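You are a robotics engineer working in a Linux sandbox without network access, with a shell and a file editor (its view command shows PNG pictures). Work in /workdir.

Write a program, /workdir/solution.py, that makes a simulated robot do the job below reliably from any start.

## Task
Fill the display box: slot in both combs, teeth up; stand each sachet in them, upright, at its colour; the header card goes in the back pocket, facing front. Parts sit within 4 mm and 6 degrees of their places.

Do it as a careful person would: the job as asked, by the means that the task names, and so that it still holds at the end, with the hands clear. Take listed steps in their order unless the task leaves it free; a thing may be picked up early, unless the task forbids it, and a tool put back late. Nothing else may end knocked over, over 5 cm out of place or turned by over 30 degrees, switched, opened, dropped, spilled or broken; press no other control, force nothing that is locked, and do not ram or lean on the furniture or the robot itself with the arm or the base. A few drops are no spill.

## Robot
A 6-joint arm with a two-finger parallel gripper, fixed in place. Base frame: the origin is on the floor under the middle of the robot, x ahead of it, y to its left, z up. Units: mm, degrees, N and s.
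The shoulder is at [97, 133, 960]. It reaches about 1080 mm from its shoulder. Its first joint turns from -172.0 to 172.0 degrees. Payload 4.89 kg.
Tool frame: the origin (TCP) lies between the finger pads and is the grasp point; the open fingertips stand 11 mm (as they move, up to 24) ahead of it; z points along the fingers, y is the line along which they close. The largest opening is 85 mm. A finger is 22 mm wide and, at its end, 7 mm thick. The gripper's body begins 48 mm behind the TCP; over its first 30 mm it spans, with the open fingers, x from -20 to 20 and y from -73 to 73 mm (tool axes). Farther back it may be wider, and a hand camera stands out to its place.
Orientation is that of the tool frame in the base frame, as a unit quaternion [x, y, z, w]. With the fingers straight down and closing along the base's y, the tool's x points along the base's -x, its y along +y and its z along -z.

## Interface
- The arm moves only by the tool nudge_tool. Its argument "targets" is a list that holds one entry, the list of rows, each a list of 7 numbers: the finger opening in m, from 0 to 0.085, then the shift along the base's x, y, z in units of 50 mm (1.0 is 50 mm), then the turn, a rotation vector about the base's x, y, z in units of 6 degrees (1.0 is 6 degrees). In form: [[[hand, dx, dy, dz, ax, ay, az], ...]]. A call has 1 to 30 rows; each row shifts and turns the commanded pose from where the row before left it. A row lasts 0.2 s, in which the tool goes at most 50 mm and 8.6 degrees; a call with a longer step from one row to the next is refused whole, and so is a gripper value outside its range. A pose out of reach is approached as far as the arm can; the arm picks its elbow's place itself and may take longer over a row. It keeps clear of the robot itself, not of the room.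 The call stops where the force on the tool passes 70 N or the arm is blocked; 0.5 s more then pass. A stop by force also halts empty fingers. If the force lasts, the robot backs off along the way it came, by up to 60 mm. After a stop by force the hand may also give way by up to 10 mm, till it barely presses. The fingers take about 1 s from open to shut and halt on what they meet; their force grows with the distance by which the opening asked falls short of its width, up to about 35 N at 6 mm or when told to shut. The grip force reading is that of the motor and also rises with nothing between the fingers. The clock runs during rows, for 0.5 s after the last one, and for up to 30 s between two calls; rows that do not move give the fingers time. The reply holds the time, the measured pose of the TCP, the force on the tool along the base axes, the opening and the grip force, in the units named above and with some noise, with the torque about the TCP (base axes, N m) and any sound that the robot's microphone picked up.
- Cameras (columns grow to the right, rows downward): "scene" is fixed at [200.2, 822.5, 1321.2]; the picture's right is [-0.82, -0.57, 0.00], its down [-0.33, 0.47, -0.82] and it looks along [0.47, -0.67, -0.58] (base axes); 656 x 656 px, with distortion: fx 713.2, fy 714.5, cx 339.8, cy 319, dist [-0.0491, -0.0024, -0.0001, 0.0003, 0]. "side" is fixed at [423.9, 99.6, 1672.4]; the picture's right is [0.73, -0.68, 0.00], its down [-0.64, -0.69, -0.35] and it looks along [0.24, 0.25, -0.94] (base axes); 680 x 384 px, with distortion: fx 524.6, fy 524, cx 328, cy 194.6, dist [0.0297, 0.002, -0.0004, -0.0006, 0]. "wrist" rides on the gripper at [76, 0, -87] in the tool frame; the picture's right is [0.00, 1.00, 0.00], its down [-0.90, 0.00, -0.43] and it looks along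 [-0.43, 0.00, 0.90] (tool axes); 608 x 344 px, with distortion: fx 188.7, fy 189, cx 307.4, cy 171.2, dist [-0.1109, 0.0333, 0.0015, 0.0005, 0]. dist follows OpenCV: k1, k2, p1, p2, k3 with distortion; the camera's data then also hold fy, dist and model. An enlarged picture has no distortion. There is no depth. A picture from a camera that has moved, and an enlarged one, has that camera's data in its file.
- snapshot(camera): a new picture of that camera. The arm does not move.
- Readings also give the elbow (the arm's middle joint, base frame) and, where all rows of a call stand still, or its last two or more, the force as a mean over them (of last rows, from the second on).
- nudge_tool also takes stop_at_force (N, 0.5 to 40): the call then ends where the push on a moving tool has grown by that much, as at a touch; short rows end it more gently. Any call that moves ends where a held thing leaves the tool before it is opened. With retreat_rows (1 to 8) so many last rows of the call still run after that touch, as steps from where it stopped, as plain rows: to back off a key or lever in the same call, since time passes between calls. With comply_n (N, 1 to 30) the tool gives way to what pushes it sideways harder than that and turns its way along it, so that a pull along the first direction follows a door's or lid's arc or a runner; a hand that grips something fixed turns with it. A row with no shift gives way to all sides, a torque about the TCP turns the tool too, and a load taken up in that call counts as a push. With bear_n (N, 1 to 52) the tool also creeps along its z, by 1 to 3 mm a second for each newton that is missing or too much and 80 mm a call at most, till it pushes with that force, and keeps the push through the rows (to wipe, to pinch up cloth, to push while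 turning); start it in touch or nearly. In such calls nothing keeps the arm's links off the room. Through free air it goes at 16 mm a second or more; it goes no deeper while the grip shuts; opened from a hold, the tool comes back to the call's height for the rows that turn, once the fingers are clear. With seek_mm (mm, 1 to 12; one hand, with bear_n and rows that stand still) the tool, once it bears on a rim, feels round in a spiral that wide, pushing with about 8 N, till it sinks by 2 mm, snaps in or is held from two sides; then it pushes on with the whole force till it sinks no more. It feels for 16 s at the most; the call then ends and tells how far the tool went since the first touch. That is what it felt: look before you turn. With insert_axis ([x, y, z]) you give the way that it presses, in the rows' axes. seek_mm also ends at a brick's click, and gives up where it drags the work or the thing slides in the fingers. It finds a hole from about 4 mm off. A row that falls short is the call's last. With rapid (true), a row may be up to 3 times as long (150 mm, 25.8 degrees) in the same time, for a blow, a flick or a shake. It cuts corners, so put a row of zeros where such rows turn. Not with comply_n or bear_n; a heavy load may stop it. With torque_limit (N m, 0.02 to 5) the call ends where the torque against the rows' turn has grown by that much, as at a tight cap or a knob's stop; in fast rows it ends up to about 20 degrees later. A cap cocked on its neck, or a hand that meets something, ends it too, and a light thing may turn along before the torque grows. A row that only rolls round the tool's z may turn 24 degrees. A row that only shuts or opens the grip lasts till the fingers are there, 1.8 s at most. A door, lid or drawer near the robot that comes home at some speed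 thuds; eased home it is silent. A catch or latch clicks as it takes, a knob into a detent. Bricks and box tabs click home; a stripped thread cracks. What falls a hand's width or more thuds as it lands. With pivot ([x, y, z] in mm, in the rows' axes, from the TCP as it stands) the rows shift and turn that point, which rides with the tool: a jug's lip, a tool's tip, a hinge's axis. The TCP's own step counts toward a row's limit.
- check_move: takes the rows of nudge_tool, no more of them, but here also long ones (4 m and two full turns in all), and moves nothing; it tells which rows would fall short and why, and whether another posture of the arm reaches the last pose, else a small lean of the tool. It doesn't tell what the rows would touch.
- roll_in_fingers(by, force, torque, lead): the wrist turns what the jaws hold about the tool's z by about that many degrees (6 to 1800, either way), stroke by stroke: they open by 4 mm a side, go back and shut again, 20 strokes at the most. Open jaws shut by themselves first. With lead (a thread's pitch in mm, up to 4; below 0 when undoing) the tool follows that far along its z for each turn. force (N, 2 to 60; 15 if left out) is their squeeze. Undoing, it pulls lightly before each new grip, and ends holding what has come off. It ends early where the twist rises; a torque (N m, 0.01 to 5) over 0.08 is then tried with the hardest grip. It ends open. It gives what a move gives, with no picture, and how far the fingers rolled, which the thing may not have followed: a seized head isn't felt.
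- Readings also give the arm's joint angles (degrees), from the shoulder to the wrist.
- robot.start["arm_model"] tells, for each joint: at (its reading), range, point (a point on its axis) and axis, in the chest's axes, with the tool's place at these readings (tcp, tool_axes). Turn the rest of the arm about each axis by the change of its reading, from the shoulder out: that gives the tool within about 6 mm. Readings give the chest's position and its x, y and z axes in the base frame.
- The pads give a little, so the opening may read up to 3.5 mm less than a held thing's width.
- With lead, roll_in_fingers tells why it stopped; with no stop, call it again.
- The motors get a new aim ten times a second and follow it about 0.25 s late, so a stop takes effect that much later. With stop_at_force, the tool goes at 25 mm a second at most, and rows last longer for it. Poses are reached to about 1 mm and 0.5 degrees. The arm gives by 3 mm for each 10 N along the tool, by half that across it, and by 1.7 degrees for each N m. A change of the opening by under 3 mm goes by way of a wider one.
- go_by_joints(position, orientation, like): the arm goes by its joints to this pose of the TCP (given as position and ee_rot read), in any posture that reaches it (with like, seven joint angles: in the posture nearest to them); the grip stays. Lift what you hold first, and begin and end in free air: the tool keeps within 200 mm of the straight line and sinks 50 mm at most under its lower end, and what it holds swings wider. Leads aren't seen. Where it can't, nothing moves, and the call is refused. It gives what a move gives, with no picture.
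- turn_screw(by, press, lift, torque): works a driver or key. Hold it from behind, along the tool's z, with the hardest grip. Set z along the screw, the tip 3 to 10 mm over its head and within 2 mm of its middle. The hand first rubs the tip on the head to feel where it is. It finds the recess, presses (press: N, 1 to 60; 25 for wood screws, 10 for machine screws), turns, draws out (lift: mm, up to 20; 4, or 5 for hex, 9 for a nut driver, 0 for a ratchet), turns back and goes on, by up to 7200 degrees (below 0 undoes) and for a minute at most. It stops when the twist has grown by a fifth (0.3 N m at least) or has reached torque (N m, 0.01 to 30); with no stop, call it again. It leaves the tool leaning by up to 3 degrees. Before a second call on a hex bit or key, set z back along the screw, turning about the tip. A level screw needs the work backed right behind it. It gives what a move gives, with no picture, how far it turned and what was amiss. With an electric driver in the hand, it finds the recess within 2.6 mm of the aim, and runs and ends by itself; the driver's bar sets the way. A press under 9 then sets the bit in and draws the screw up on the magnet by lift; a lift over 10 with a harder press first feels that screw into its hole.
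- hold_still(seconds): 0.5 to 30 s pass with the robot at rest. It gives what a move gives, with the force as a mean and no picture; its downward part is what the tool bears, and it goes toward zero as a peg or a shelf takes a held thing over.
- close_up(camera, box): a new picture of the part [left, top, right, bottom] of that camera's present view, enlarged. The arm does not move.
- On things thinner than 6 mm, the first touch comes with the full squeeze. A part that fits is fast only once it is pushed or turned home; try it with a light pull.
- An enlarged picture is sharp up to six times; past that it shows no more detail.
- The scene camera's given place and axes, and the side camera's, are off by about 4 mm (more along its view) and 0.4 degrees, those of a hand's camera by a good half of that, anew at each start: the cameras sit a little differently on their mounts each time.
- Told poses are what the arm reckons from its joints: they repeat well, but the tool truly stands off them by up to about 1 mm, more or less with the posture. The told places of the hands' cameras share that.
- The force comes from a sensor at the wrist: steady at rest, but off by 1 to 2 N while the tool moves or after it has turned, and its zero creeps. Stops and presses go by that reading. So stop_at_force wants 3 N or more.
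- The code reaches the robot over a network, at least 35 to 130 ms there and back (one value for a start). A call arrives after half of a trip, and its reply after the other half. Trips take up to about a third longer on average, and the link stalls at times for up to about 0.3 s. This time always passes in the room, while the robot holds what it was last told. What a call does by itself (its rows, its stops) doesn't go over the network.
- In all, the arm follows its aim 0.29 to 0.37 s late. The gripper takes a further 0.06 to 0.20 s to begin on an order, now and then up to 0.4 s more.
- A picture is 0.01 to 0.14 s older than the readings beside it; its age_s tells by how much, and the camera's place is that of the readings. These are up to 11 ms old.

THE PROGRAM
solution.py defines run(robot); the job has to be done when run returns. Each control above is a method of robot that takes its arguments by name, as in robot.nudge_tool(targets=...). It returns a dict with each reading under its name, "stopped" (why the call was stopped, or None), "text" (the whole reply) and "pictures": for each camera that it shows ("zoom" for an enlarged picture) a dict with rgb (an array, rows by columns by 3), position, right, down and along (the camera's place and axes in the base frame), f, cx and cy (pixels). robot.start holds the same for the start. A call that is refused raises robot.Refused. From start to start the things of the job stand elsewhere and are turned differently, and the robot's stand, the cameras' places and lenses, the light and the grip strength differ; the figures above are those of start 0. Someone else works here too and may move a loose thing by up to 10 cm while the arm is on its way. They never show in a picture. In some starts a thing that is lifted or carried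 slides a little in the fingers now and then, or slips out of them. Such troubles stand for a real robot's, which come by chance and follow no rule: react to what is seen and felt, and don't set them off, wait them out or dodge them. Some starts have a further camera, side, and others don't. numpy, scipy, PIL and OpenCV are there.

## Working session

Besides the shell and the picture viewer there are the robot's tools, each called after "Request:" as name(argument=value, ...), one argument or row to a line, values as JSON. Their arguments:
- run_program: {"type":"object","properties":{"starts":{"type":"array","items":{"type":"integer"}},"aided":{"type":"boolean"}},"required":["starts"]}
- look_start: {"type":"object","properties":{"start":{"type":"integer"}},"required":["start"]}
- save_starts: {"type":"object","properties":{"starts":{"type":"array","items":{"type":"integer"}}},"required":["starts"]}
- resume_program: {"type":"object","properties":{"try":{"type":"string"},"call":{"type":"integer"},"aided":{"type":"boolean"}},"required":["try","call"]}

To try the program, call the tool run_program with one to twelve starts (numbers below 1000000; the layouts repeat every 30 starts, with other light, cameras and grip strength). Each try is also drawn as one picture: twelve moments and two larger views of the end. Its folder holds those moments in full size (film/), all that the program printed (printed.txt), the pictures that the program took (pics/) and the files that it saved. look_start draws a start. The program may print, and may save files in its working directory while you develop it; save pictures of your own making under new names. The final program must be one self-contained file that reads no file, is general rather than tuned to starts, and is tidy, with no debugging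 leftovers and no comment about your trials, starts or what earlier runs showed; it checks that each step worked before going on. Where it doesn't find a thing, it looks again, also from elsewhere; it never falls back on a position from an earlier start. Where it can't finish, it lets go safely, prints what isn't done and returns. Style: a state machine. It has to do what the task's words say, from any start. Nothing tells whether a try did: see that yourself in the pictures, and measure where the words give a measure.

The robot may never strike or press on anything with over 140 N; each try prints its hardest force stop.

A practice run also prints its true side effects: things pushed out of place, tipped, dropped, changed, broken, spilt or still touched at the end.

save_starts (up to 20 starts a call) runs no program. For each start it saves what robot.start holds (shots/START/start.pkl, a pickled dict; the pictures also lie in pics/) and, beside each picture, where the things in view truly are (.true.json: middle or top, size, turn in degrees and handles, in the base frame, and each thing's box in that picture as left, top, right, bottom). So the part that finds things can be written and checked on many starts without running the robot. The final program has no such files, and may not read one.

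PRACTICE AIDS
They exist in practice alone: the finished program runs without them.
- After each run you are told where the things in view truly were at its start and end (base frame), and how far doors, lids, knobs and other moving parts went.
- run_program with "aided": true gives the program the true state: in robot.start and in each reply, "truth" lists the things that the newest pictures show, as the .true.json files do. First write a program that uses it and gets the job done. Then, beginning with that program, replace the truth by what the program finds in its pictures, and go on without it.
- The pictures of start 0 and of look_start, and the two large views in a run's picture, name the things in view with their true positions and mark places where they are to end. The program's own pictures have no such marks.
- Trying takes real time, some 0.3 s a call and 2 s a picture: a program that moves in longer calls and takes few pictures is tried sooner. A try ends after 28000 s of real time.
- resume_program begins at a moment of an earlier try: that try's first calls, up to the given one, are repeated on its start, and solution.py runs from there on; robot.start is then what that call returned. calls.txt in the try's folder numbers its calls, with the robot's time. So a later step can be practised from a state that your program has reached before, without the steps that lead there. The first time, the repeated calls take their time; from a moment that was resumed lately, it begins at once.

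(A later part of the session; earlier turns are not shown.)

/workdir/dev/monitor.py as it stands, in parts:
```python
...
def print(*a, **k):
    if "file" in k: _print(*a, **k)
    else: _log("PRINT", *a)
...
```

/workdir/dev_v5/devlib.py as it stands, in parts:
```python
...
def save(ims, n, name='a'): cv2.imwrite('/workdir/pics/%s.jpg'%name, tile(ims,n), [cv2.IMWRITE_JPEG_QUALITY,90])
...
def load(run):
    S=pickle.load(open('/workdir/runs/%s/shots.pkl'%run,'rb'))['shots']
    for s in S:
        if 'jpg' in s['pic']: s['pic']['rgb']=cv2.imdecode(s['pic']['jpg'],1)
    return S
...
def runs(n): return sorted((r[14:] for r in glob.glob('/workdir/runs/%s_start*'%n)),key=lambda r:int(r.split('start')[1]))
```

Request:
run_program(
  starts=[120,121,122,123,124,125,126,127,128,129],
  aided=true,
)

```text
start 120: the program ran to its end; ended at 1521 s after 930 calls; force stops 0; side effects: none; picture: runs/027_start120/film.png
truly, at the start (base frame, mm): display box middle [722.0, 360.0, 748.0], turned -44.0 degrees; card comb middle [620.0, 261.0, 745.0], turned -45.0 degrees; card comb middle [646.0, 286.0, 745.0], turned -45.0 degrees; mint sachet middle [792.0, 175.0, 764.0], turned 46.0 degrees; mint sachet middle [507.0, 503.0, 764.0], turned 31.0 degrees; mint sachet middle [859.0, 111.0, 764.0], turned 46.0 degrees; chamomile sachet middle [539.0, 450.0, 764.0], turned 31.0 degrees; chamomile sachet middle [837.0, 132.0, 764.0], turned 46.0 degrees; chamomile sachet middle [491.0, 529.0, 764.0], turned 31.0 degrees; hibiscus sachet middle [814.0, 154.0, 764.0], turned 46.0 degrees; hibiscus sachet middle [523.0, 476.0, 764.0], turned 31.0 degrees; hibiscus sachet middle [554.0, 423.0, 764.0], turned 31.0 degrees; header card middle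 [599.0, 571.0, 791.0], turned -60.0 degrees; sachet rack middle [523.0, 476.0, 734.0], turned -59.0 degrees; card rack middle [597.0, 570.0, 733.0], turned 30.0 degrees
truly, at the end (base frame, mm): display box middle [717.0, 365.0, 748.0], turned -44.0 degrees; card comb middle [735.0, 383.0, 745.0], turned -44.0 degrees; card comb middle [693.0, 340.0, 745.0], turned -44.0 degrees; mint sachet middle [681.0, 371.0, 783.0], turned 46.0 degrees; mint sachet middle [653.0, 423.0, 776.0], turned 46.0 degrees; mint sachet middle [667.0, 409.0, 778.0], turned 46.0 degrees; chamomile sachet middle [703.0, 336.0, 776.0], turned 46.0 degrees; chamomile sachet middle [839.0, 131.0, 764.0], turned 46.0 degrees; chamomile sachet middle [489.0, 532.0, 764.0], turned 31.0 degrees; hibiscus sachet middle [816.0, 152.0, 764.0], turned 46.0 degrees; hibiscus sachet middle [718.0, 332.0, 778.0], turned 46.0 degrees; hibiscus sachet middle [762.0, 316.0, 776.0], turned 46.0 degrees; header card middle [760.0, 410.0, 791.0], turned -44.0 degrees; comb rack middle [633.0, 273.0, 728.0], turned 44.0 degrees; sachet rack middle [522.0, 479.0, 734.0], turned -59.0 degrees; card rack middle [598.0, 570.0, 733.0], turned 30.0 degrees
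truly, parts that move: crimping iron jaw turns from 16 (shut) to 0 (open) degrees: 16 at the start, 16 to 16 on the way, 16 at the end

start 121: the program ran to its end; ended at 1981 s after 1279 calls; force stops 0; side effects: none; picture: runs/027_start121/film.png
truly, at the start (base frame, mm): display box middle [833.0, 386.0, 748.0], turned -47.0 degrees; card comb middle [701.0, 252.0, 745.0], turned -44.0 degrees; card comb middle [726.0, 278.0, 745.0], turned -44.0 degrees; mint sachet middle [841.0, 158.0, 764.0], turned 51.0 degrees; mint sachet middle [570.0, 445.0, 764.0], turned 43.0 degrees; mint sachet middle [913.0, 99.0, 764.0], turned 51.0 degrees; chamomile sachet middle [612.0, 399.0, 764.0], turned 43.0 degrees; chamomile sachet middle [889.0, 119.0, 764.0], turned 51.0 degrees; chamomile sachet middle [549.0, 467.0, 764.0], turned 43.0 degrees; hibiscus sachet middle [865.0, 138.0, 764.0], turned 51.0 degrees; hibiscus sachet middle [591.0, 422.0, 764.0], turned 43.0 degrees; hibiscus sachet middle [634.0, 377.0, 764.0], turned 43.0 degrees; header card middle [641.0, 526.0, 791.0], turned -63.0 degrees; sachet rack middle [591.0, 422.0, 734.0], turned -47.0 degrees; card rack middle [639.0, 525.0, 733.0], turned 27.0 degrees; comb rack middle [714.0, 265.0, 728.0], turned 46.0 degrees
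truly, at the end (base frame, mm): display box middle [830.0, 388.0, 748.0], turned -48.0 degrees; card comb middle [849.0, 405.0, 745.0], turned -48.0 degrees; card comb middle [805.0, 365.0, 745.0], turned -48.0 degrees; mint sachet middle [809.0, 290.0, 781.0], turned 115.0 degrees; mint sachet middle [794.0, 411.0, 769.0], turned 40.0 degrees; mint sachet middle [769.0, 449.0, 776.0], turned 43.0 degrees; chamomile sachet middle [611.0, 402.0, 764.0], turned 44.0 degrees; chamomile sachet middle [872.0, 311.0, 790.0], turned 39.0 degrees; chamomile sachet middle [547.0, 469.0, 764.0], turned 44.0 degrees; hibiscus sachet middle [842.0, 427.0, 777.0], turned 41.0 degrees; hibiscus sachet middle [589.0, 424.0, 764.0], turned 44.0 degrees; hibiscus sachet middle [849.0, 373.0, 788.0], turned 43.0 degrees; header card middle [641.0, 526.0, 791.0], turned -63.0 degrees; comb rack middle [714.0, 266.0, 728.0], turned 46.0 degrees; crimping iron cord middle [914.0, 575.0, 729.0]; card rack middle [639.0, 525.0, 733.0], turned 27.0 degrees
truly, parts that move: crimping iron jaw turns from 16 (shut) to 0 (open) degrees: 16 at the start, 16 to 16 on the way, 16 at the end

start 122: the program ran to its end; ended at 1164 s after 711 calls; force stops 0; side effects: none; picture: runs/027_start122/film.png
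truly, at the start (base frame, mm): display box middle [766.0, 433.0, 748.0], turned -43.0 degrees; card comb middle [685.0, 291.0, 745.0], turned -45.0 degrees; card comb middle [711.0, 317.0, 745.0], turned -45.0 degrees; mint sachet middle [844.0, 306.0, 764.0], turned 56.0 degrees; mint sachet middle [557.0, 576.0, 764.0], turned 35.0 degrees; mint sachet middle [921.0, 254.0, 764.0], turned 56.0 degrees; chamomile sachet middle [592.0, 526.0, 764.0], turned 35.0 degrees; chamomile sachet middle [895.0, 271.0, 764.0], turned 56.0 degrees; chamomile sachet middle [539.0, 602.0, 764.0], turned 35.0 degrees; hibiscus sachet middle [870.0, 289.0, 764.0], turned 56.0 degrees; hibiscus sachet middle [575.0, 551.0, 764.0], turned 35.0 degrees; hibiscus sachet middle [610.0, 500.0, 764.0], turned 35.0 degrees; header card middle [642.0, 629.0, 791.0], turned -45.0 degrees
truly, at the end (base frame, mm): display box middle [765.0, 432.0, 748.0], turned -43.0 degrees; card comb middle [742.0, 407.0, 745.0], turned -43.0 degrees; card comb middle [783.0, 451.0, 745.0], turned -43.0 degrees; mint sachet middle [801.0, 351.0, 801.0], turned 47.0 degrees; mint sachet middle [700.0, 489.0, 776.0], turned 47.0 degrees; mint sachet middle [715.0, 475.0, 776.0], turned 47.0 degrees; chamomile sachet middle [777.0, 414.0, 776.0], turned 47.0 degrees; chamomile sachet middle [896.0, 271.0, 764.0], turned 55.0 degrees; chamomile sachet middle [729.0, 459.0, 791.0], turned 47.0 degrees; hibiscus sachet middle [793.0, 400.0, 776.0], turned 47.0 degrees; hibiscus sachet middle [813.0, 390.0, 784.0], turned 47.0 degrees; hibiscus sachet middle [726.0, 430.0, 787.0], turned 39.0 degrees; header card middle [642.0, 629.0, 791.0], turned -45.0 degrees; sachet rack middle [578.0, 547.0, 734.0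], turned -57.0 degrees; card rack middle [641.0, 628.0, 733.0], turned 45.0 degrees; comb rack middle [697.0, 303.0, 728.0], turned 45.0 degrees
truly, parts that move: crimping iron jaw turns from 16 (shut) to 0 (open) degrees: 16 at the start, 16 to 16 on the way, 16 at the end

start 123: the program ran to its end; ended at 2903 s after 1615 calls; force stops 0; side effects: none; picture: runs/027_start123/film.png
truly, at the start (base frame, mm): display box middle [682.0, 446.0, 748.0], turned -39.0 degrees; card comb middle [633.0, 288.0, 745.0], turned -44.0 degrees; card comb middle [658.0, 314.0, 745.0], turned -44.0 degrees; mint sachet middle [769.0, 332.0, 764.0], turned 46.0 degrees; mint sachet middle [454.0, 586.0, 764.0], turned 39.0 degrees; mint sachet middle [835.0, 267.0, 764.0], turned 46.0 degrees; chamomile sachet middle [493.0, 537.0, 764.0], turned 39.0 degrees; chamomile sachet middle [813.0, 289.0, 764.0], turned 46.0 degrees; chamomile sachet middle [435.0, 610.0, 764.0], turned 39.0 degrees; hibiscus sachet middle [791.0, 310.0, 764.0], turned 46.0 degrees; hibiscus sachet middle [474.0, 562.0, 764.0], turned 39.0 degrees; hibiscus sachet middle [513.0, 513.0, 764.0], turned 39.0 degrees; header card middle [564.0, 656.0, 791.0], turned -43.0 degrees; sachet rack middle [474.0, 562.0, 734.0], turned -51.0 degrees
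truly, at the end (base frame, mm): display box middle [679.0, 447.0, 748.0], turned -39.0 degrees; card comb middle [695.0, 468.0, 745.0], turned -40.0 degrees; card comb middle [657.0, 421.0, 745.0], turned -39.0 degrees; mint sachet middle [609.0, 500.0, 776.0], turned 51.0 degrees; mint sachet middle [421.0, 617.0, 779.0], turned 35.0 degrees; mint sachet middle [627.0, 485.0, 776.0], turned 51.0 degrees; chamomile sachet middle [422.0, 591.0, 773.0], turned 35.0 degrees; chamomile sachet middle [659.0, 459.0, 776.0], turned 51.0 degrees; chamomile sachet middle [418.0, 633.0, 764.0], turned 35.0 degrees; hibiscus sachet middle [727.0, 403.0, 776.0], turned 51.0 degrees; hibiscus sachet middle [452.0, 581.0, 766.0], turned 35.0 degrees; hibiscus sachet middle [709.0, 418.0, 776.0], turned 51.0 degrees; header card middle [564.0, 656.0, 791.0], turned -43.0 degrees; sachet rack middle [802.0, 299.0, 734.0], turned -45.0 degrees; comb rack middle [646.0, 301.0, 728.0], turned 46.0 degrees; crimping iron plug middle [993.0, 421.0, 764.0], turned -135.0 degrees
truly, parts that move: crimping iron jaw turns from 16 (shut) to 0 (open) degrees: 16 at the start, 16 to 16 on the way, 16 at the end

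start 124: the program ran to its end; ended at 796 s after 461 calls; force stops 0; side effects: none; picture: runs/027_start124/film.png
truly, at the start (base frame, mm): display box middle [824.0, 370.0, 748.0], turned -44.0 degrees; card comb middle [704.0, 274.0, 745.0], turned -43.0 degrees; card comb middle [729.0, 300.0, 745.0], turned -43.0 degrees; mint sachet middle [898.0, 224.0, 764.0], turned 56.0 degrees; mint sachet middle [557.0, 455.0, 764.0], turned 56.0 degrees; mint sachet middle [976.0, 172.0, 764.0], turned 56.0 degrees; chamomile sachet middle [608.0, 420.0, 764.0], turned 56.0 degrees; chamomile sachet middle [950.0, 189.0, 764.0], turned 56.0 degrees; chamomile sachet middle [531.0, 472.0, 764.0], turned 56.0 degrees; hibiscus sachet middle [924.0, 206.0, 764.0], turned 56.0 degrees; hibiscus sachet middle [583.0, 437.0, 764.0], turned 56.0 degrees; hibiscus sachet middle [634.0, 402.0, 764.0], turned 56.0 degrees; header card middle [653.0, 539.0, 791.0], turned -22.0 degrees; sachet rack middle [583.0, 437.0, 734.0], turned -34.0 degrees; card rack middle [653.0, 538.0, 733.0], turned 68.0 degrees
truly, at the end (base frame, mm): display box middle [822.0, 371.0, 748.0], turned -43.0 degrees; card comb middle [840.0, 390.0, 745.0], turned -43.0 degrees; card comb middle [799.0, 346.0, 745.0], turned -43.0 degrees; mint sachet middle [758.0, 425.0, 776.0], turned 47.0 degrees; mint sachet middle [772.0, 413.0, 776.0], turned 47.0 degrees; mint sachet middle [789.0, 395.0, 776.0], turned 47.0 degrees; chamomile sachet middle [805.0, 384.0, 776.0], turned 47.0 degrees; chamomile sachet middle [836.0, 354.0, 776.0], turned 47.0 degrees; chamomile sachet middle [819.0, 368.0, 776.0], turned -133.0 degrees; hibiscus sachet middle [851.0, 339.0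, 776.0], turned 47.0 degrees; hibiscus sachet middle [867.0, 324.0, 776.0], turned 47.0 degrees; hibiscus sachet middle [706.0, 340.0, 778.0], turned 74.0 degrees; header card middle [864.0, 416.0, 791.0], turned -43.0 degrees; comb rack middle [716.0, 287.0, 728.0], turned 47.0 degrees; card rack middle [653.0, 538.0, 733.0], turned 68.0 degrees; sachet rack middle [585.0, 436.0, 734.0], turned -35.0 degrees
truly, parts that move: crimping iron jaw turns from 16 (shut) to 0 (open) degrees: 16 at the start, 16 to 16 on the way, 16 at the end

start 125: the program ran to its end; ended at 2909 s after 1697 calls; force stops 0; side effects: none; picture: runs/027_start125/film.png
truly, at the start (base frame, mm): display box middle [870.0, 417.0, 748.0], turned -45.0 degrees; card comb middle [749.0, 333.0, 745.0], turned -40.0 degrees; card comb middle [772.0, 361.0, 745.0], turned -40.0 degrees; mint sachet middle [910.0, 238.0, 764.0], turned 33.0 degrees; mint sachet middle [612.0, 539.0, 764.0], turned 20.0 degrees; mint sachet middle [960.0, 159.0, 764.0], turned 33.0 degrees; chamomile sachet middle [634.0, 481.0, 764.0], turned 20.0 degrees; chamomile sachet middle [944.0, 185.0, 764.0], turned 33.0 degrees; chamomile sachet middle [601.0, 568.0, 764.0], turned 20.0 degrees; hibiscus sachet middle [927.0, 212.0, 764.0], turned 33.0 degrees; hibiscus sachet middle [623.0, 510.0, 764.0], turned 20.0 degrees; hibiscus sachet middle [645.0, 452.0, 764.0], turned 20.0 degrees; header card middle [712.0, 595.0, 791.0], turned -34.0 degrees
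truly, at the end (base frame, mm): display box middle [963.0, 378.0, 748.0], turned -34.0 degrees; card comb middle [977.0, 400.0, 745.0], turned -34.0 degrees; card comb middle [945.0, 349.0, 745.0], turned -34.0 degrees; mint sachet middle [891.0, 423.0, 776.0], turned 57.0 degrees; mint sachet middle [907.0, 412.0, 776.0], turned 57.0 degrees; mint sachet middle [943.0, 380.0, 790.0], turned 59.0 degrees; chamomile sachet middle [729.0, 386.0, 739.0], turned -31.0 degrees; chamomile sachet middle [980.0, 362.0, 776.0], turned 57.0 degrees; chamomile sachet middle [962.0, 374.0, 776.0], turned 57.0 degrees; hibiscus sachet middle [1015.0, 339.0, 776.0], turned 57.0 degrees; hibiscus sachet middle [995.0, 351.0, 776.0], turned 57.0 degrees; hibiscus sachet middle [654.0, 459.0, 764.0], turned 25.0 degrees; header card middle [712.0, 595.0, 791.0], turned -34.0 degrees; sachet rack middle [936.0, 197.0, 734.0], turned -57.0 degrees; crimping iron plug middle [1170.0, 385.0, 764.0], turned -135.0 degrees; comb rack middle [761.0, 348.0, 728.0], turned 49.0 degrees
truly, parts that move: crimping iron jaw turns from 16 (shut) to 0 (open) degrees: 16 at the start, 16 to 16 on the way, 16 at the end

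start 126: the program ran to its end; ended at 3061 s after 1924 calls; force stops 0; side effects: none; picture: runs/027_start126/film.png
truly, at the start (base frame, mm): display box middle [799.0, 417.0, 748.0], turned -45.0 degrees; card comb middle [722.0, 297.0, 745.0], turned -41.0 degrees; card comb middle [746.0, 324.0, 745.0], turned -41.0 degrees; mint sachet middle [870.0, 247.0, 764.0], turned 40.0 degrees; mint sachet middle [531.0, 488.0, 764.0], turned 50.0 degrees; mint sachet middle [930.0, 175.0, 764.0], turned 40.0 degrees; chamomile sachet middle [578.0, 448.0, 764.0], turned 50.0 degrees; chamomile sachet middle [910.0, 199.0, 764.0], turned 40.0 degrees; chamomile sachet middle [507.0, 508.0, 764.0], turned 50.0 degrees; hibiscus sachet middle [890.0, 223.0, 764.0], turned 40.0 degrees; hibiscus sachet middle [554.0, 468.0, 764.0], turned 50.0 degrees; hibiscus sachet middle [602.0, 428.0, 764.0], turned 50.0 degrees; header card middle [653.0, 557.0, 791.0], turned -36.0 degrees
truly, at the end (base frame, mm): display box middle [796.0, 423.0, 748.0], turned -45.0 degrees; card comb middle [815.0, 442.0, 745.0], turned -45.0 degrees; card comb middle [773.0, 399.0, 745.0], turned -45.0 degrees; mint sachet middle [734.0, 480.0, 776.0], turned 45.0 degrees; mint sachet middle [790.0, 431.0, 769.0], turned 44.0 degrees; mint sachet middle [748.0, 467.0, 776.0], turned 45.0 degrees; chamomile sachet middle [582.0, 444.0, 764.0], turned 42.0 degrees; chamomile sachet middle [914.0, 194.0, 764.0], turned 39.0 degrees; chamomile sachet middle [520.0, 511.0, 764.0], turned 42.0 degrees; hibiscus sachet middle [838.0, 375.0, 776.0], turned 45.0 degrees; hibiscus sachet middle [825.0, 391.0, 776.0], turned 45.0 degrees; hibiscus sachet middle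 [669.0, 368.0, 735.0], turned 48.0 degrees; header card middle [839.0, 467.0, 791.0], turned -45.0 degrees; comb rack middle [734.0, 310.0, 728.0], turned 49.0 degrees; sachet rack middle [904.0, 207.0, 734.0], turned -51.0 degrees; crimping iron plug middle [1100.0, 385.0, 764.0], turned -135.0 degrees
truly, parts that move: crimping iron jaw turns from 16 (shut) to 0 (open) degrees: 16 at the start, 16 to 16 on the way, 16 at the end

start 127: the program ran to its end; ended at 1770 s after 1096 calls; force stops 0; side effects: none; picture: runs/027_start127/film.png
truly, at the start (base frame, mm): display box middle [725.0, 357.0, 748.0], turned -47.0 degrees; card comb middle [605.0, 261.0, 745.0], turned -50.0 degrees; card comb middle [633.0, 284.0, 745.0], turned -50.0 degrees; mint sachet middle [762.0, 155.0, 764.0], turned 60.0 degrees; mint sachet middle [474.0, 478.0, 764.0], turned 48.0 degrees; mint sachet middle [842.0, 108.0, 764.0], turned 60.0 degrees; chamomile sachet middle [519.0, 436.0, 764.0], turned 48.0 degrees; chamomile sachet middle [815.0, 124.0, 764.0], turned 60.0 degrees; chamomile sachet middle [451.0, 499.0, 764.0], turned 48.0 degrees; hibiscus sachet middle [789.0, 139.0, 764.0], turned 60.0 degrees; hibiscus sachet middle [497.0, 457.0, 764.0], turned 48.0 degrees; hibiscus sachet middle [542.0, 415.0, 764.0], turned 48.0 degrees; header card middle [581.0, 504.0, 791.0], turned -45.0 degrees; sachet rack middle [497.0, 457.0, 734.0], turned -42.0 degrees; card rack middle [580.0, 502.0, 733.0], turned 45.0 degrees; comb rack middle [619.0, 272.0, 728.0], turned 40.0 degrees
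truly, at the end (base frame, mm): display box middle [721.0, 361.0, 748.0], turned -46.0 degrees; card comb middle [741.0, 378.0, 745.0], turned -46.0 degrees; card comb middle [697.0, 337.0, 745.0], turned -46.0 degrees; mint sachet middle [658.0, 226.0, 739.0], turned 109.0 degrees; mint sachet middle [675.0, 404.0, 776.0], turned 44.0 degrees; mint sachet middle [659.0, 420.0, 776.0], turned 44.0 degrees; chamomile sachet middle [719.0, 358.0, 776.0], turned 44.0 degrees; chamomile sachet middle [704.0, 373.0, 776.0], turned 44.0 degrees; chamomile sachet middle [756.0, 315.0, 769.0], turned 43.0 degrees; hibiscus sachet middle [748.0, 297.0, 774.0], turned 42.0 degrees; hibiscus sachet middle [500.0, 455.0, 764.0], turned 47.0 degrees; hibiscus sachet middle [546.0, 413.0, 764.0], turned 47.0 degrees; header card middle [766.0, 405.0, 791.0], turned -46.0 degrees; comb rack middle [619.0, 272.0, 728.0], turned 40.0 degrees; sachet rack middle [803.0, 132.0, 734.0], turned -31.0 degrees; crimping iron plug middle [1029.0, 315.0, 764.0], turned -135.0 degrees
truly, parts that move: crimping iron jaw turns from 16 (shut) to 0 (open) degrees: 16 at the start, 16 to 16 on the way, 16 at the end

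start 128: the program ran to its end; ended at 504 s after 344 calls; force stops 0; side effects: none; picture: runs/027_start128/film.png
truly, at the start (base frame, mm): display box middle [758.0, 377.0, 748.0], turned -26.0 degrees; card comb middle [628.0, 252.0, 745.0], turned -38.0 degrees; card comb middle [650.0, 280.0, 745.0], turned -38.0 degrees; mint sachet middle [836.0, 229.0, 764.0], turned 51.0 degrees; mint sachet middle [523.0, 494.0, 764.0], turned 44.0 degrees; mint sachet middle [908.0, 170.0, 764.0], turned 51.0 degrees; chamomile sachet middle [566.0, 450.0, 764.0], turned 44.0 degrees; chamomile sachet middle [884.0, 189.0, 764.0], turned 51.0 degrees; chamomile sachet middle [502.0, 517.0, 764.0], turned 44.0 degrees; hibiscus sachet middle [860.0, 209.0, 764.0], turned 51.0 degrees; hibiscus sachet middle [545.0, 472.0, 764.0], turned 44.0 degrees; hibiscus sachet middle [588.0, 427.0, 764.0], turned 44.0 degrees; header card middle [592.0, 592.0, 791.0], turned -42.0 degrees; comb rack middle [639.0, 266.0, 728.0], turned 52.0 degrees; sachet rack middle [545.0, 472.0, 734.0], turned -46.0 degrees; card rack middle [591.0, 591.0, 733.0], turned 48.0 degrees
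truly, at the end (base frame, mm): display box middle [755.0, 378.0, 748.0], turned -26.0 degrees; card comb middle [767.0, 401.0, 745.0], turned -26.0 degrees; card comb middle [741.0, 347.0, 745.0], turned -26.0 degrees; mint sachet middle [677.0, 410.0, 776.0], turned 64.0 degrees; mint sachet middle [696.0, 401.0, 776.0], turned 64.0 degrees; mint sachet middle [715.0, 392.0, 776.0], turned 64.0 degrees; chamomile sachet middle [752.0, 376.0, 778.0], turned 64.0 degrees; chamomile sachet middle [773.0, 363.0, 776.0], turned 64.0 degrees; chamomile sachet middle [734.0, 382.0, 776.0], turned 64.0 degrees; hibiscus sachet middle [811.0, 346.0, 776.0], turned 64.0 degrees; hibiscus sachet middle [792.0, 355.0, 776.0], turned 64.0 degrees; hibiscus sachet middle [758.0, 373.0, 804.0], turned 64.0 degrees; header card middle [592.0, 592.0, 791.0], turned -42.0 degrees; sachet rack middle [877.0, 196.0, 734.0], turned -40.0 degrees; comb rack middle [639.0, 266.0, 728.0], turned 52.0 degrees; crimping iron plug middle [1064.0, 350.0, 764.0], turned -135.0 degrees

start 129: the program ran to its end; ended at 3849 s after 2303 calls; force stops 0; side effects: none; picture: runs/027_start129/film.png
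truly, at the start (base frame, mm): display box middle [763.0, 319.0, 748.0], turned -46.0 degrees; card comb middle [625.0, 188.0, 745.0], turned -54.0 degrees; card comb middle [654.0, 209.0, 745.0], turned -54.0 degrees; mint sachet middle [799.0, 149.0, 764.0], turned 43.0 degrees; mint sachet middle [496.0, 411.0, 764.0], turned 53.0 degrees; mint sachet middle [862.0, 81.0, 764.0], turned 43.0 degrees; chamomile sachet middle [546.0, 374.0, 764.0], turned 53.0 degrees; chamomile sachet middle [841.0, 104.0, 764.0], turned 43.0 degrees; chamomile sachet middle [471.0, 429.0, 764.0], turned 53.0 degrees; hibiscus sachet middle [820.0, 126.0, 764.0], turned 43.0 degrees; hibiscus sachet middle [521.0, 392.0, 764.0], turned 53.0 degrees; hibiscus sachet middle [571.0, 355.0, 764.0], turned 53.0 degrees; header card middle [640.0, 487.0, 791.0], turned -31.0 degrees; sachet rack middle [521.0, 392.0, 734.0], turned -37.0 degrees
truly, at the end (base frame, mm): display box middle [761.0, 323.0, 748.0], turned -45.0 degrees; card comb middle [737.0, 299.0, 745.0], turned -45.0 degrees; card comb middle [780.0, 341.0, 745.0], turned -45.0 degrees; mint sachet middle [794.0, 160.0, 764.0], turned 39.0 degrees; mint sachet middle [709.0, 363.0, 769.0], turned 44.0 degrees; mint sachet middle [819.0, 133.0, 788.0], turned 39.0 degrees; chamomile sachet middle [761.0, 319.0, 776.0], turned 44.0 degrees; chamomile sachet middle [773.0, 305.0, 776.0], turned 44.0 degrees; chamomile sachet middle [743.0, 335.0, 776.0], turned 44.0 degrees; hibiscus sachet middle [815.0, 137.0, 764.0], turned 39.0 degrees; hibiscus sachet middle [788.0, 289.0, 776.0], turned 44.0 degrees; hibiscus sachet middle [660.0, 246.0, 753.0], turned 0.0 degrees; header card middle [805.0, 367.0, 791.0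], turned -46.0 degrees; sachet rack middle [825.0, 125.0, 734.0], turned -51.0 degrees; comb rack middle [639.0, 198.0, 728.0], turned 36.0 degrees; crimping iron plug middle [1064.0, 279.0, 764.0], turned -135.0 degrees
truly, parts that move: crimping iron jaw turns from 16 (shut) to 0 (open) degrees: 16 at the start, 16 to 16 on the way, 16 at the end
```

```bash
cd /workdir/dev; cat > rep2.py <<'EOF'
import sys,re,glob,ast
for run in sorted(glob.glob('/workdir/runs/%s_start*'%sys.argv[1]),key=lambda r:int(r.split('start')[1])):
    if len(sys.argv)>2 and run.split('start')[1] not in sys.argv[2:]: continue
    L=open(run+'/log.txt').read().split('\n'); print(run[14:]); st=''; seen=[]; last=None; shot=0
    for i,l in enumerate(L):
        m=re.search(r'shot (\d+)',l)
        if m: shot=int(m.group(1))
        if l.startswith('STATE'): st=l[6:].split()[0]
        o=None
        if l.startswith('FALLEN'):
            t=ast.literal_eval(l[7:])
            if any(max(abs(a-b) for a,b in zip(t['centre'],c))<6 for c in seen): continue
            seen.append(t['centre']); o='FALLEN %s %s yaw %s tilt %s z %s'%(t['name'][:4],[int(c) for c in t['centre']],t.get('yaw'),t.get('tilt'),t['foot_top_z'])
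        elif l.startswith(('PRINT','Traceback','TRUE')) and 'dropped at' not in l and 'carry: the held' not in l: o=st+' :: '+l.replace('PRINT ','')[:135]
        if o and o!=last: print('  ',i+1,'s%d'%shot,o)
        if o: last=o
EOF
python3 rep2.py 027 120 121 122 124 128
```

```text
027_start120
   95 s10 lift :: lift: the comb is not between the fingers
   414 s51 FALLEN mint [685, 369, 784] yaw 46.0 tilt 64 z [763.0, 805.0]
   447 s58 seek :: found nothing
   566 s84 insert :: insert: the yellow sachet met something over the box
   713 s98 FALLEN mint [669, 408, 778] yaw 46.0 tilt 5 z [737.0, 818.0]
   714 s98 FALLEN cham [705, 336, 777] yaw 45.0 tilt 106 z [763.0, 791.0]
   747 s105 seek :: found [734.8 311.3 753.4] yaw 137 tilt 90 lean 6 z [696. 811.] err [-38.6  -2.6 -23.6] yaw -88.5 tilt 106/5.9 cpu 10
   756 s105 retrieve :: retrieve: the yellow sachet is not between the fingers
   788 s112 seek :: found nothing
   925 s141 insert :: the yellow sachet caught on the way in
   1118 s170 insert :: insert: the yellow sachet met something over the box
   1136 s172 insert :: the yellow sachet caught on the way in
   1157 s175 insert :: insert: the yellow sachet met something over the box
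   1175 s177 insert :: the yellow sachet caught on the way in
   1337 s199 insert :: the red sachet caught on the way in
   1548 s227 FALLEN hibi [719, 330, 778] yaw 46.0 tilt 106 z [764.0, 792.0]
   1589 s235 seek :: found nothing
   1679 s259 approach :: approach: no grip on the green sachet reaches its place
   1831 s291 follow_box :: follow_box: the box is not to be seen
   2148 s330 report :: Not done: green sachet in slot 3, yellow sachet in slot 4, yellow sachet in slot 5, yellow sachet in slot 6, red sachet in slot 7, red 
   2163 s332 report :: TRUE BAD [ 41.2 106. ] ['green sachet in slot 3 [-16.7 -12.7   7. ] 64/0', 'yellow sachet in slot 4 [-26.6 -31.5   0. ] 106/0', 'yellow
027_start121
   211 s26 FALLEN mint [785, 417, 769] yaw 43.0 tilt 90 z [766.0, 771.0]
   244 s33 seek :: found nothing
   370 s60 insert :: the green sachet caught on the way in
   1422 s185 FALLEN mint [785, 298, 759] yaw 78.0 tilt 97 z [734.0, 785.0]
   1423 s185 FALLEN mint [794, 412, 769] yaw 43.0 tilt 90 z [766.0, 771.0]
   1457 s192 seek :: found nothing
   1550 s216 approach :: approach: no grip on the green sachet reaches its place
   1713 s249 follow_box :: follow_box: the box is not to be seen
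   1937 s277 FALLEN cham [878, 325, 793] yaw 27.0 tilt 55 z [724.0, 862.0]
   1970 s284 seek :: found nothing
   2114 s314 follow_box :: follow_box: the box is not to be seen
   2403 s350 insert :: the yellow sachet caught on the way in
   2428 s353 follow_box :: follow_box: the box is not to be seen
   2556 s368 FALLEN mint [815, 295, 783] yaw 117.0 tilt 46 z [734.0, 832.0]
   2559 s368 FALLEN hibi [849, 374, 789] yaw 41.0 tilt 21 z [731.0, 848.0]
   2604 s376 seek :: found nothing
   2735 s404 follow_box :: follow_box: the box is not to be seen
   3026 s437 report :: Not done: green sachet in slot 2, green sachet in slot 3, yellow sachet in slot 4, yellow sachet in slot 5, yellow sachet in slot 6, re
   3041 s439 report :: TRUE BAD [253.9  90. ] ['green sachet in slot 2 [-0.5 21.9  0. ] 0/1', 'green sachet in slot 3 [-7.4 -1.6 -7. ] 90/-2', 'yellow sachet 
027_start122
   230 s27 FALLEN mint [808, 337, 768] yaw 54.0 tilt 90 z [764.0, 773.0]
   263 s34 seek :: found nothing
   455 s62 approach :: approach: no grip on the green sachet reaches its place
   583 s90 FALLEN cham [728, 461, 791] yaw 47.0 tilt 40 z [758.0, 823.0]
   624 s98 seek :: found [728.9 458.  800.6] yaw 46 tilt 18 lean 18 z [760. 841.] err [1.5 2.7 9.6] yaw -1.3 tilt 40/17.9 cpu 6
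   627 s98 retrieve :: the fingers have no way to the fallen yellow sachet
   631 s98 approach :: approach: no grip on the yellow sachet reaches its place
   1281 s241 FALLEN hibi [724, 432, 787] yaw 38.0 tilt 52 z [751.0, 823.0]
   1314 s248 seek :: found nothing
   1512 s284 insert :: the red sachet caught on the way in
   1593 s295 report :: Not done: green sachet in slot 3, yellow sachet in slot 4, yellow sachet in slot 5, red sachet in slot 9, header card
   1608 s297 report :: TRUE BAD [224.3  40. ] ['green sachet in slot 3 [ 1.3 23.1  0. ] 5/0', 'yellow sachet in slot 4 [-0.8 23.3 15. ] 40/0', 'yellow sachet 
027_start124
   211 s26 FALLEN mint [791, 406, 786] yaw 44.0 tilt 18 z [730.0, 841.0]
   245 s33 seek :: found [790.7 404.9 786.7] yaw 44 tilt 18 lean 3 z [731. 842.] err [-1.  -0.6  0.7] yaw 0.5 tilt 18/3.2 cpu 8
   545 s65 FALLEN cham [706, 411, 760] yaw 47.0 tilt 8 z [720.0, 800.0]
   578 s72 seek :: found [708.  406.3 760.6] yaw 48 tilt 15 lean 15 z [719. 802.] err [2.1 4.7 0.6] yaw 0.5 tilt 8/14.7 cpu 6
   736 s88 FALLEN hibi [708, 338, 778] yaw 72.0 tilt 89 z [735.0, 821.0]
   770 s95 seek :: found nothing
   1028 s136 report :: Not done: red sachet in slot 9
   1043 s138 report :: TRUE BAD [20.6  5. ] ['red sachet in slot 9 [ 0.3 20.6  0. ] 0/0']
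027_start128
   671 s76 FALLEN hibi [769, 366, 800] yaw 64.0 tilt 21 z [762.0, 839.0]
   704 s83 seek :: found [767.  373.6 783.6] yaw 56 tilt 13 lean 11 z [737. 830.] err [  5.2   5.9 -16.4] yaw -7.6 tilt 21/11.1 cpu 6
   707 s83 retrieve :: the fingers have no way to the fallen red sachet
   820 s94 report :: Not done: red sachet in slot 9, header card
   835 s96 report :: TRUE BAD [247.5  16.1] ['red sachet in slot 9 [-0.2 21.2  0. ] 0/0', 'header card [-240.3   59.4   -0.5] 2/-16']
```

```bash
cd /workdir/dev; cat > cases.py <<'EOF'
from devlib import *
import ast,re
def cases(n):
    out=[]
    for run in runs(n):
        S=load(run); L=open('/workdir/runs/%s/log.txt'%run).read().split('\n'); falls=[]; shot=0; seen=[]
        for l in L:
            m=re.search(r'shot (\d+)',l)
            if m: shot=int(m.group(1))
            if l.startswith('FALLEN'): falls.append((shot,ast.literal_eval(l[7:])))
        for i,s in enumerate(S):
            if 'seek' in s:
                colour,centre,found=s['seek']; T={}
                for q in S[i-3:i+1]:
                    for t in q['truth']:
                        if t['name'].endswith(' sachet') and 'yaw' in t and (t['tilt']>6 or min(abs(t['centre'][2]-764),abs(t['centre'][2]-776))>1): T[t['name'],tuple(np.round(np.array(t['centre'])/4))]=t
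                out.append(dict(run=run,i=i,colour=colour,centre=centre,shots=S[i-3:i+1],box=S[i-5:i-3],truth=list(T.values())))
    return out
if __name__=='__main__':
    C=cases(sys.argv[1]); pickle.dump(C,open('/workdir/cases%s.pkl'%sys.argv[1],'wb'))
    for k,c in enumerate(C): print(k,c['run'],c['i'],c['colour'],c['centre'][:2].round(),[(t['name'][:4],[int(x) for x in t['centre']],t['tilt'],int(t['foot_top_z'][1]-t['foot_top_z'][0])) for t in c['truth']])
EOF
python3 cases.py 027 | cut -c1-200; cat > t37.py <<'EOF'
from devlib import *
C=pickle.load(open('/workdir/cases027.pkl','rb')); ims=[]
for k in map(int,sys.argv[1:]):
    for s in C[k]['shots']:
        im=s['pic']['rgb'][...,::-1].copy(); cv2.putText(im,'%d %s'%(k,C[k]['colour']),(5,18),0,0.55,(0,255,255),1,cv2.LINE_AA); ims.append(im[:,60:-60])
save(ims,4)
EOF
python3 t37.py 0 1 4 9
```

```text
0 027_start120 58 green [687. 391.] [('mint', [685, 369, 784], 64, 42)]
1 027_start120 105 yellow [717. 361.] [('mint', [683, 369, 783], 65, 39), ('mint', [669, 408, 778], 5, 81), ('cham', [705, 336, 777], 106, 28)]
2 027_start120 112 yellow [763. 340.] [('mint', [683, 369, 783], 65, 39), ('mint', [669, 408, 778], 5, 81), ('cham', [705, 336, 777], 106, 28)]
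3 027_start120 235 red [777. 301.] [('mint', [682, 369, 783], 65, 40), ('mint', [669, 408, 778], 6, 81), ('cham', [705, 335, 776], 106, 28), ('hibi', [719, 330, 778], 106, 28)]
4 027_start121 33 green [770. 449.] [('mint', [785, 417, 769], 90, 5)]
5 027_start121 192 green [804. 380.] [('mint', [785, 298, 759], 97, 51), ('mint', [794, 412, 769], 90, 5)]
6 027_start121 284 yellow [828. 386.] [('mint', [785, 298, 759], 97, 51), ('mint', [794, 412, 769], 90, 5), ('cham', [878, 325, 793], 55, 138)]
7 027_start121 376 red [856. 355.] [('mint', [815, 295, 783], 46, 98), ('mint', [794, 411, 769], 90, 5), ('cham', [876, 323, 793], 54, 138), ('hibi', [849, 374, 789], 21, 117)]
8 027_start122 34 green [772. 396.] [('mint', [808, 337, 768], 90, 9)]
9 027_start122 98 yellow [746. 443.] [('mint', [808, 336, 768], 90, 9), ('cham', [728, 461, 791], 40, 65)]
10 027_start122 248 red [792. 399.] [('mint', [808, 336, 768], 90, 9), ('cham', [728, 461, 791], 40, 65), ('hibi', [724, 432, 787], 52, 72)]
11 027_start123 33 green [578. 516.] [('mint', [506, 553, 787], 14, 79)]
12 027_start123 40 green [454. 584.] [('mint', [442, 596, 779], 30, 72), ('cham', [438, 571, 777], 45, 60)]
13 027_start123 47 green [581. 633.] [('mint', [442, 596, 779], 30, 72), ('cham', [438, 571, 777], 45, 60)]
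14 027_start123 485 red [561. 509.] [('mint', [427, 608, 779], 30, 72), ('cham', [428, 582, 773], 48, 58), ('hibi', [460, 573, 766], 61, 43)]
15 027_start124 33 green [758. 428.] [('mint', [791, 406, 786], 18, 111)]
16 027_start124 72 yellow [783. 381.] [('cham', [706, 411, 760], 8, 80)]
17 027_start124 95 red [817. 348.] [('hibi', [708, 338, 778], 89, 86)]
18 027_start125 41 green [806. 479.] [('mint', [829, 429, 798], 19, 94)]
19 027_start125 148 yellow [844. 447.] [('mint', [832, 440, 792], 18, 111), ('cham', [792, 465, 804], 20, 83)]
20 027_start125 155 yellow [603. 569.] [('mint', [832, 440, 792], 18, 111), ('cham', [598, 568, 781], 90, 115)]
21 027_start125 251 yellow [816. 440.] [('mint', [816, 462, 791], 18, 111), ('cham', [729, 386, 739], 90, 5)]
22 027_start125 294 red [925. 372.] [('mint', [862, 424, 790], 18, 111), ('cham', [729, 386, 739], 90, 5), ('hibi', [912, 346, 790], 54, 51)]
23 027_start126 33 green [700. 480.] [('mint', [641, 484, 779], 26, 112)]
24 027_start126 56 green [765. 447.] [('mint', [789, 422, 769], 90, 5)]
25 027_start126 344 red [754. 397.] [('mint', [792, 431, 769], 90, 5), ('hibi', [676, 372, 751], 89, 39)]
26 027_start127 35 green [701. 320.] [('mint', [658, 226, 739], 90, 5)]
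27 027_start127 75 yellow [674. 389.] [('mint', [658, 226, 739], 90, 5), ('cham', [662, 393, 805], 16, 78)]
28 027_start127 82 yellow [658. 397.] [('mint', [658, 226, 739], 90, 5), ('cham', [661, 395, 805], 12, 79)]
29 027_start127 105 yellow [736. 342.] [('mint', [658, 226, 739], 90, 5), ('cham', [756, 313, 769], 90, 5)]
30 027_start127 112 yellow [798. 321.] [('mint', [658, 226, 739], 90, 5), ('cham', [756, 313, 769], 90, 5)]
31 027_start127 262 red [765. 310.] [('mint', [658, 226, 739], 90, 5), ('cham', [759, 314, 769], 90, 5), ('hibi', [751, 296, 774], 90, 5)]
32 027_start127 270 red [748. 353.] [('mint', [658, 226, 739], 90, 5), ('cham', [759, 314, 769], 90, 5), ('hibi', [751, 296, 774], 90, 5)]
33 027_start128 83 red [792. 357.] [('hibi', [769, 366, 800], 21, 77)]
34 027_start129 35 green [701. 380.] [('mint', [708, 354, 769], 90, 5)]
35 027_start129 232 green [800. 212.] [('mint', [712, 356, 769], 90, 5), ('mint', [828, 121, 788], 6, 80)]
36 027_start129 482 red [755. 299.] [('mint', [711, 362, 769], 90, 5), ('mint', [832, 117, 785], 24, 76), ('hibi', [662, 246, 753], 96, 38)]
```

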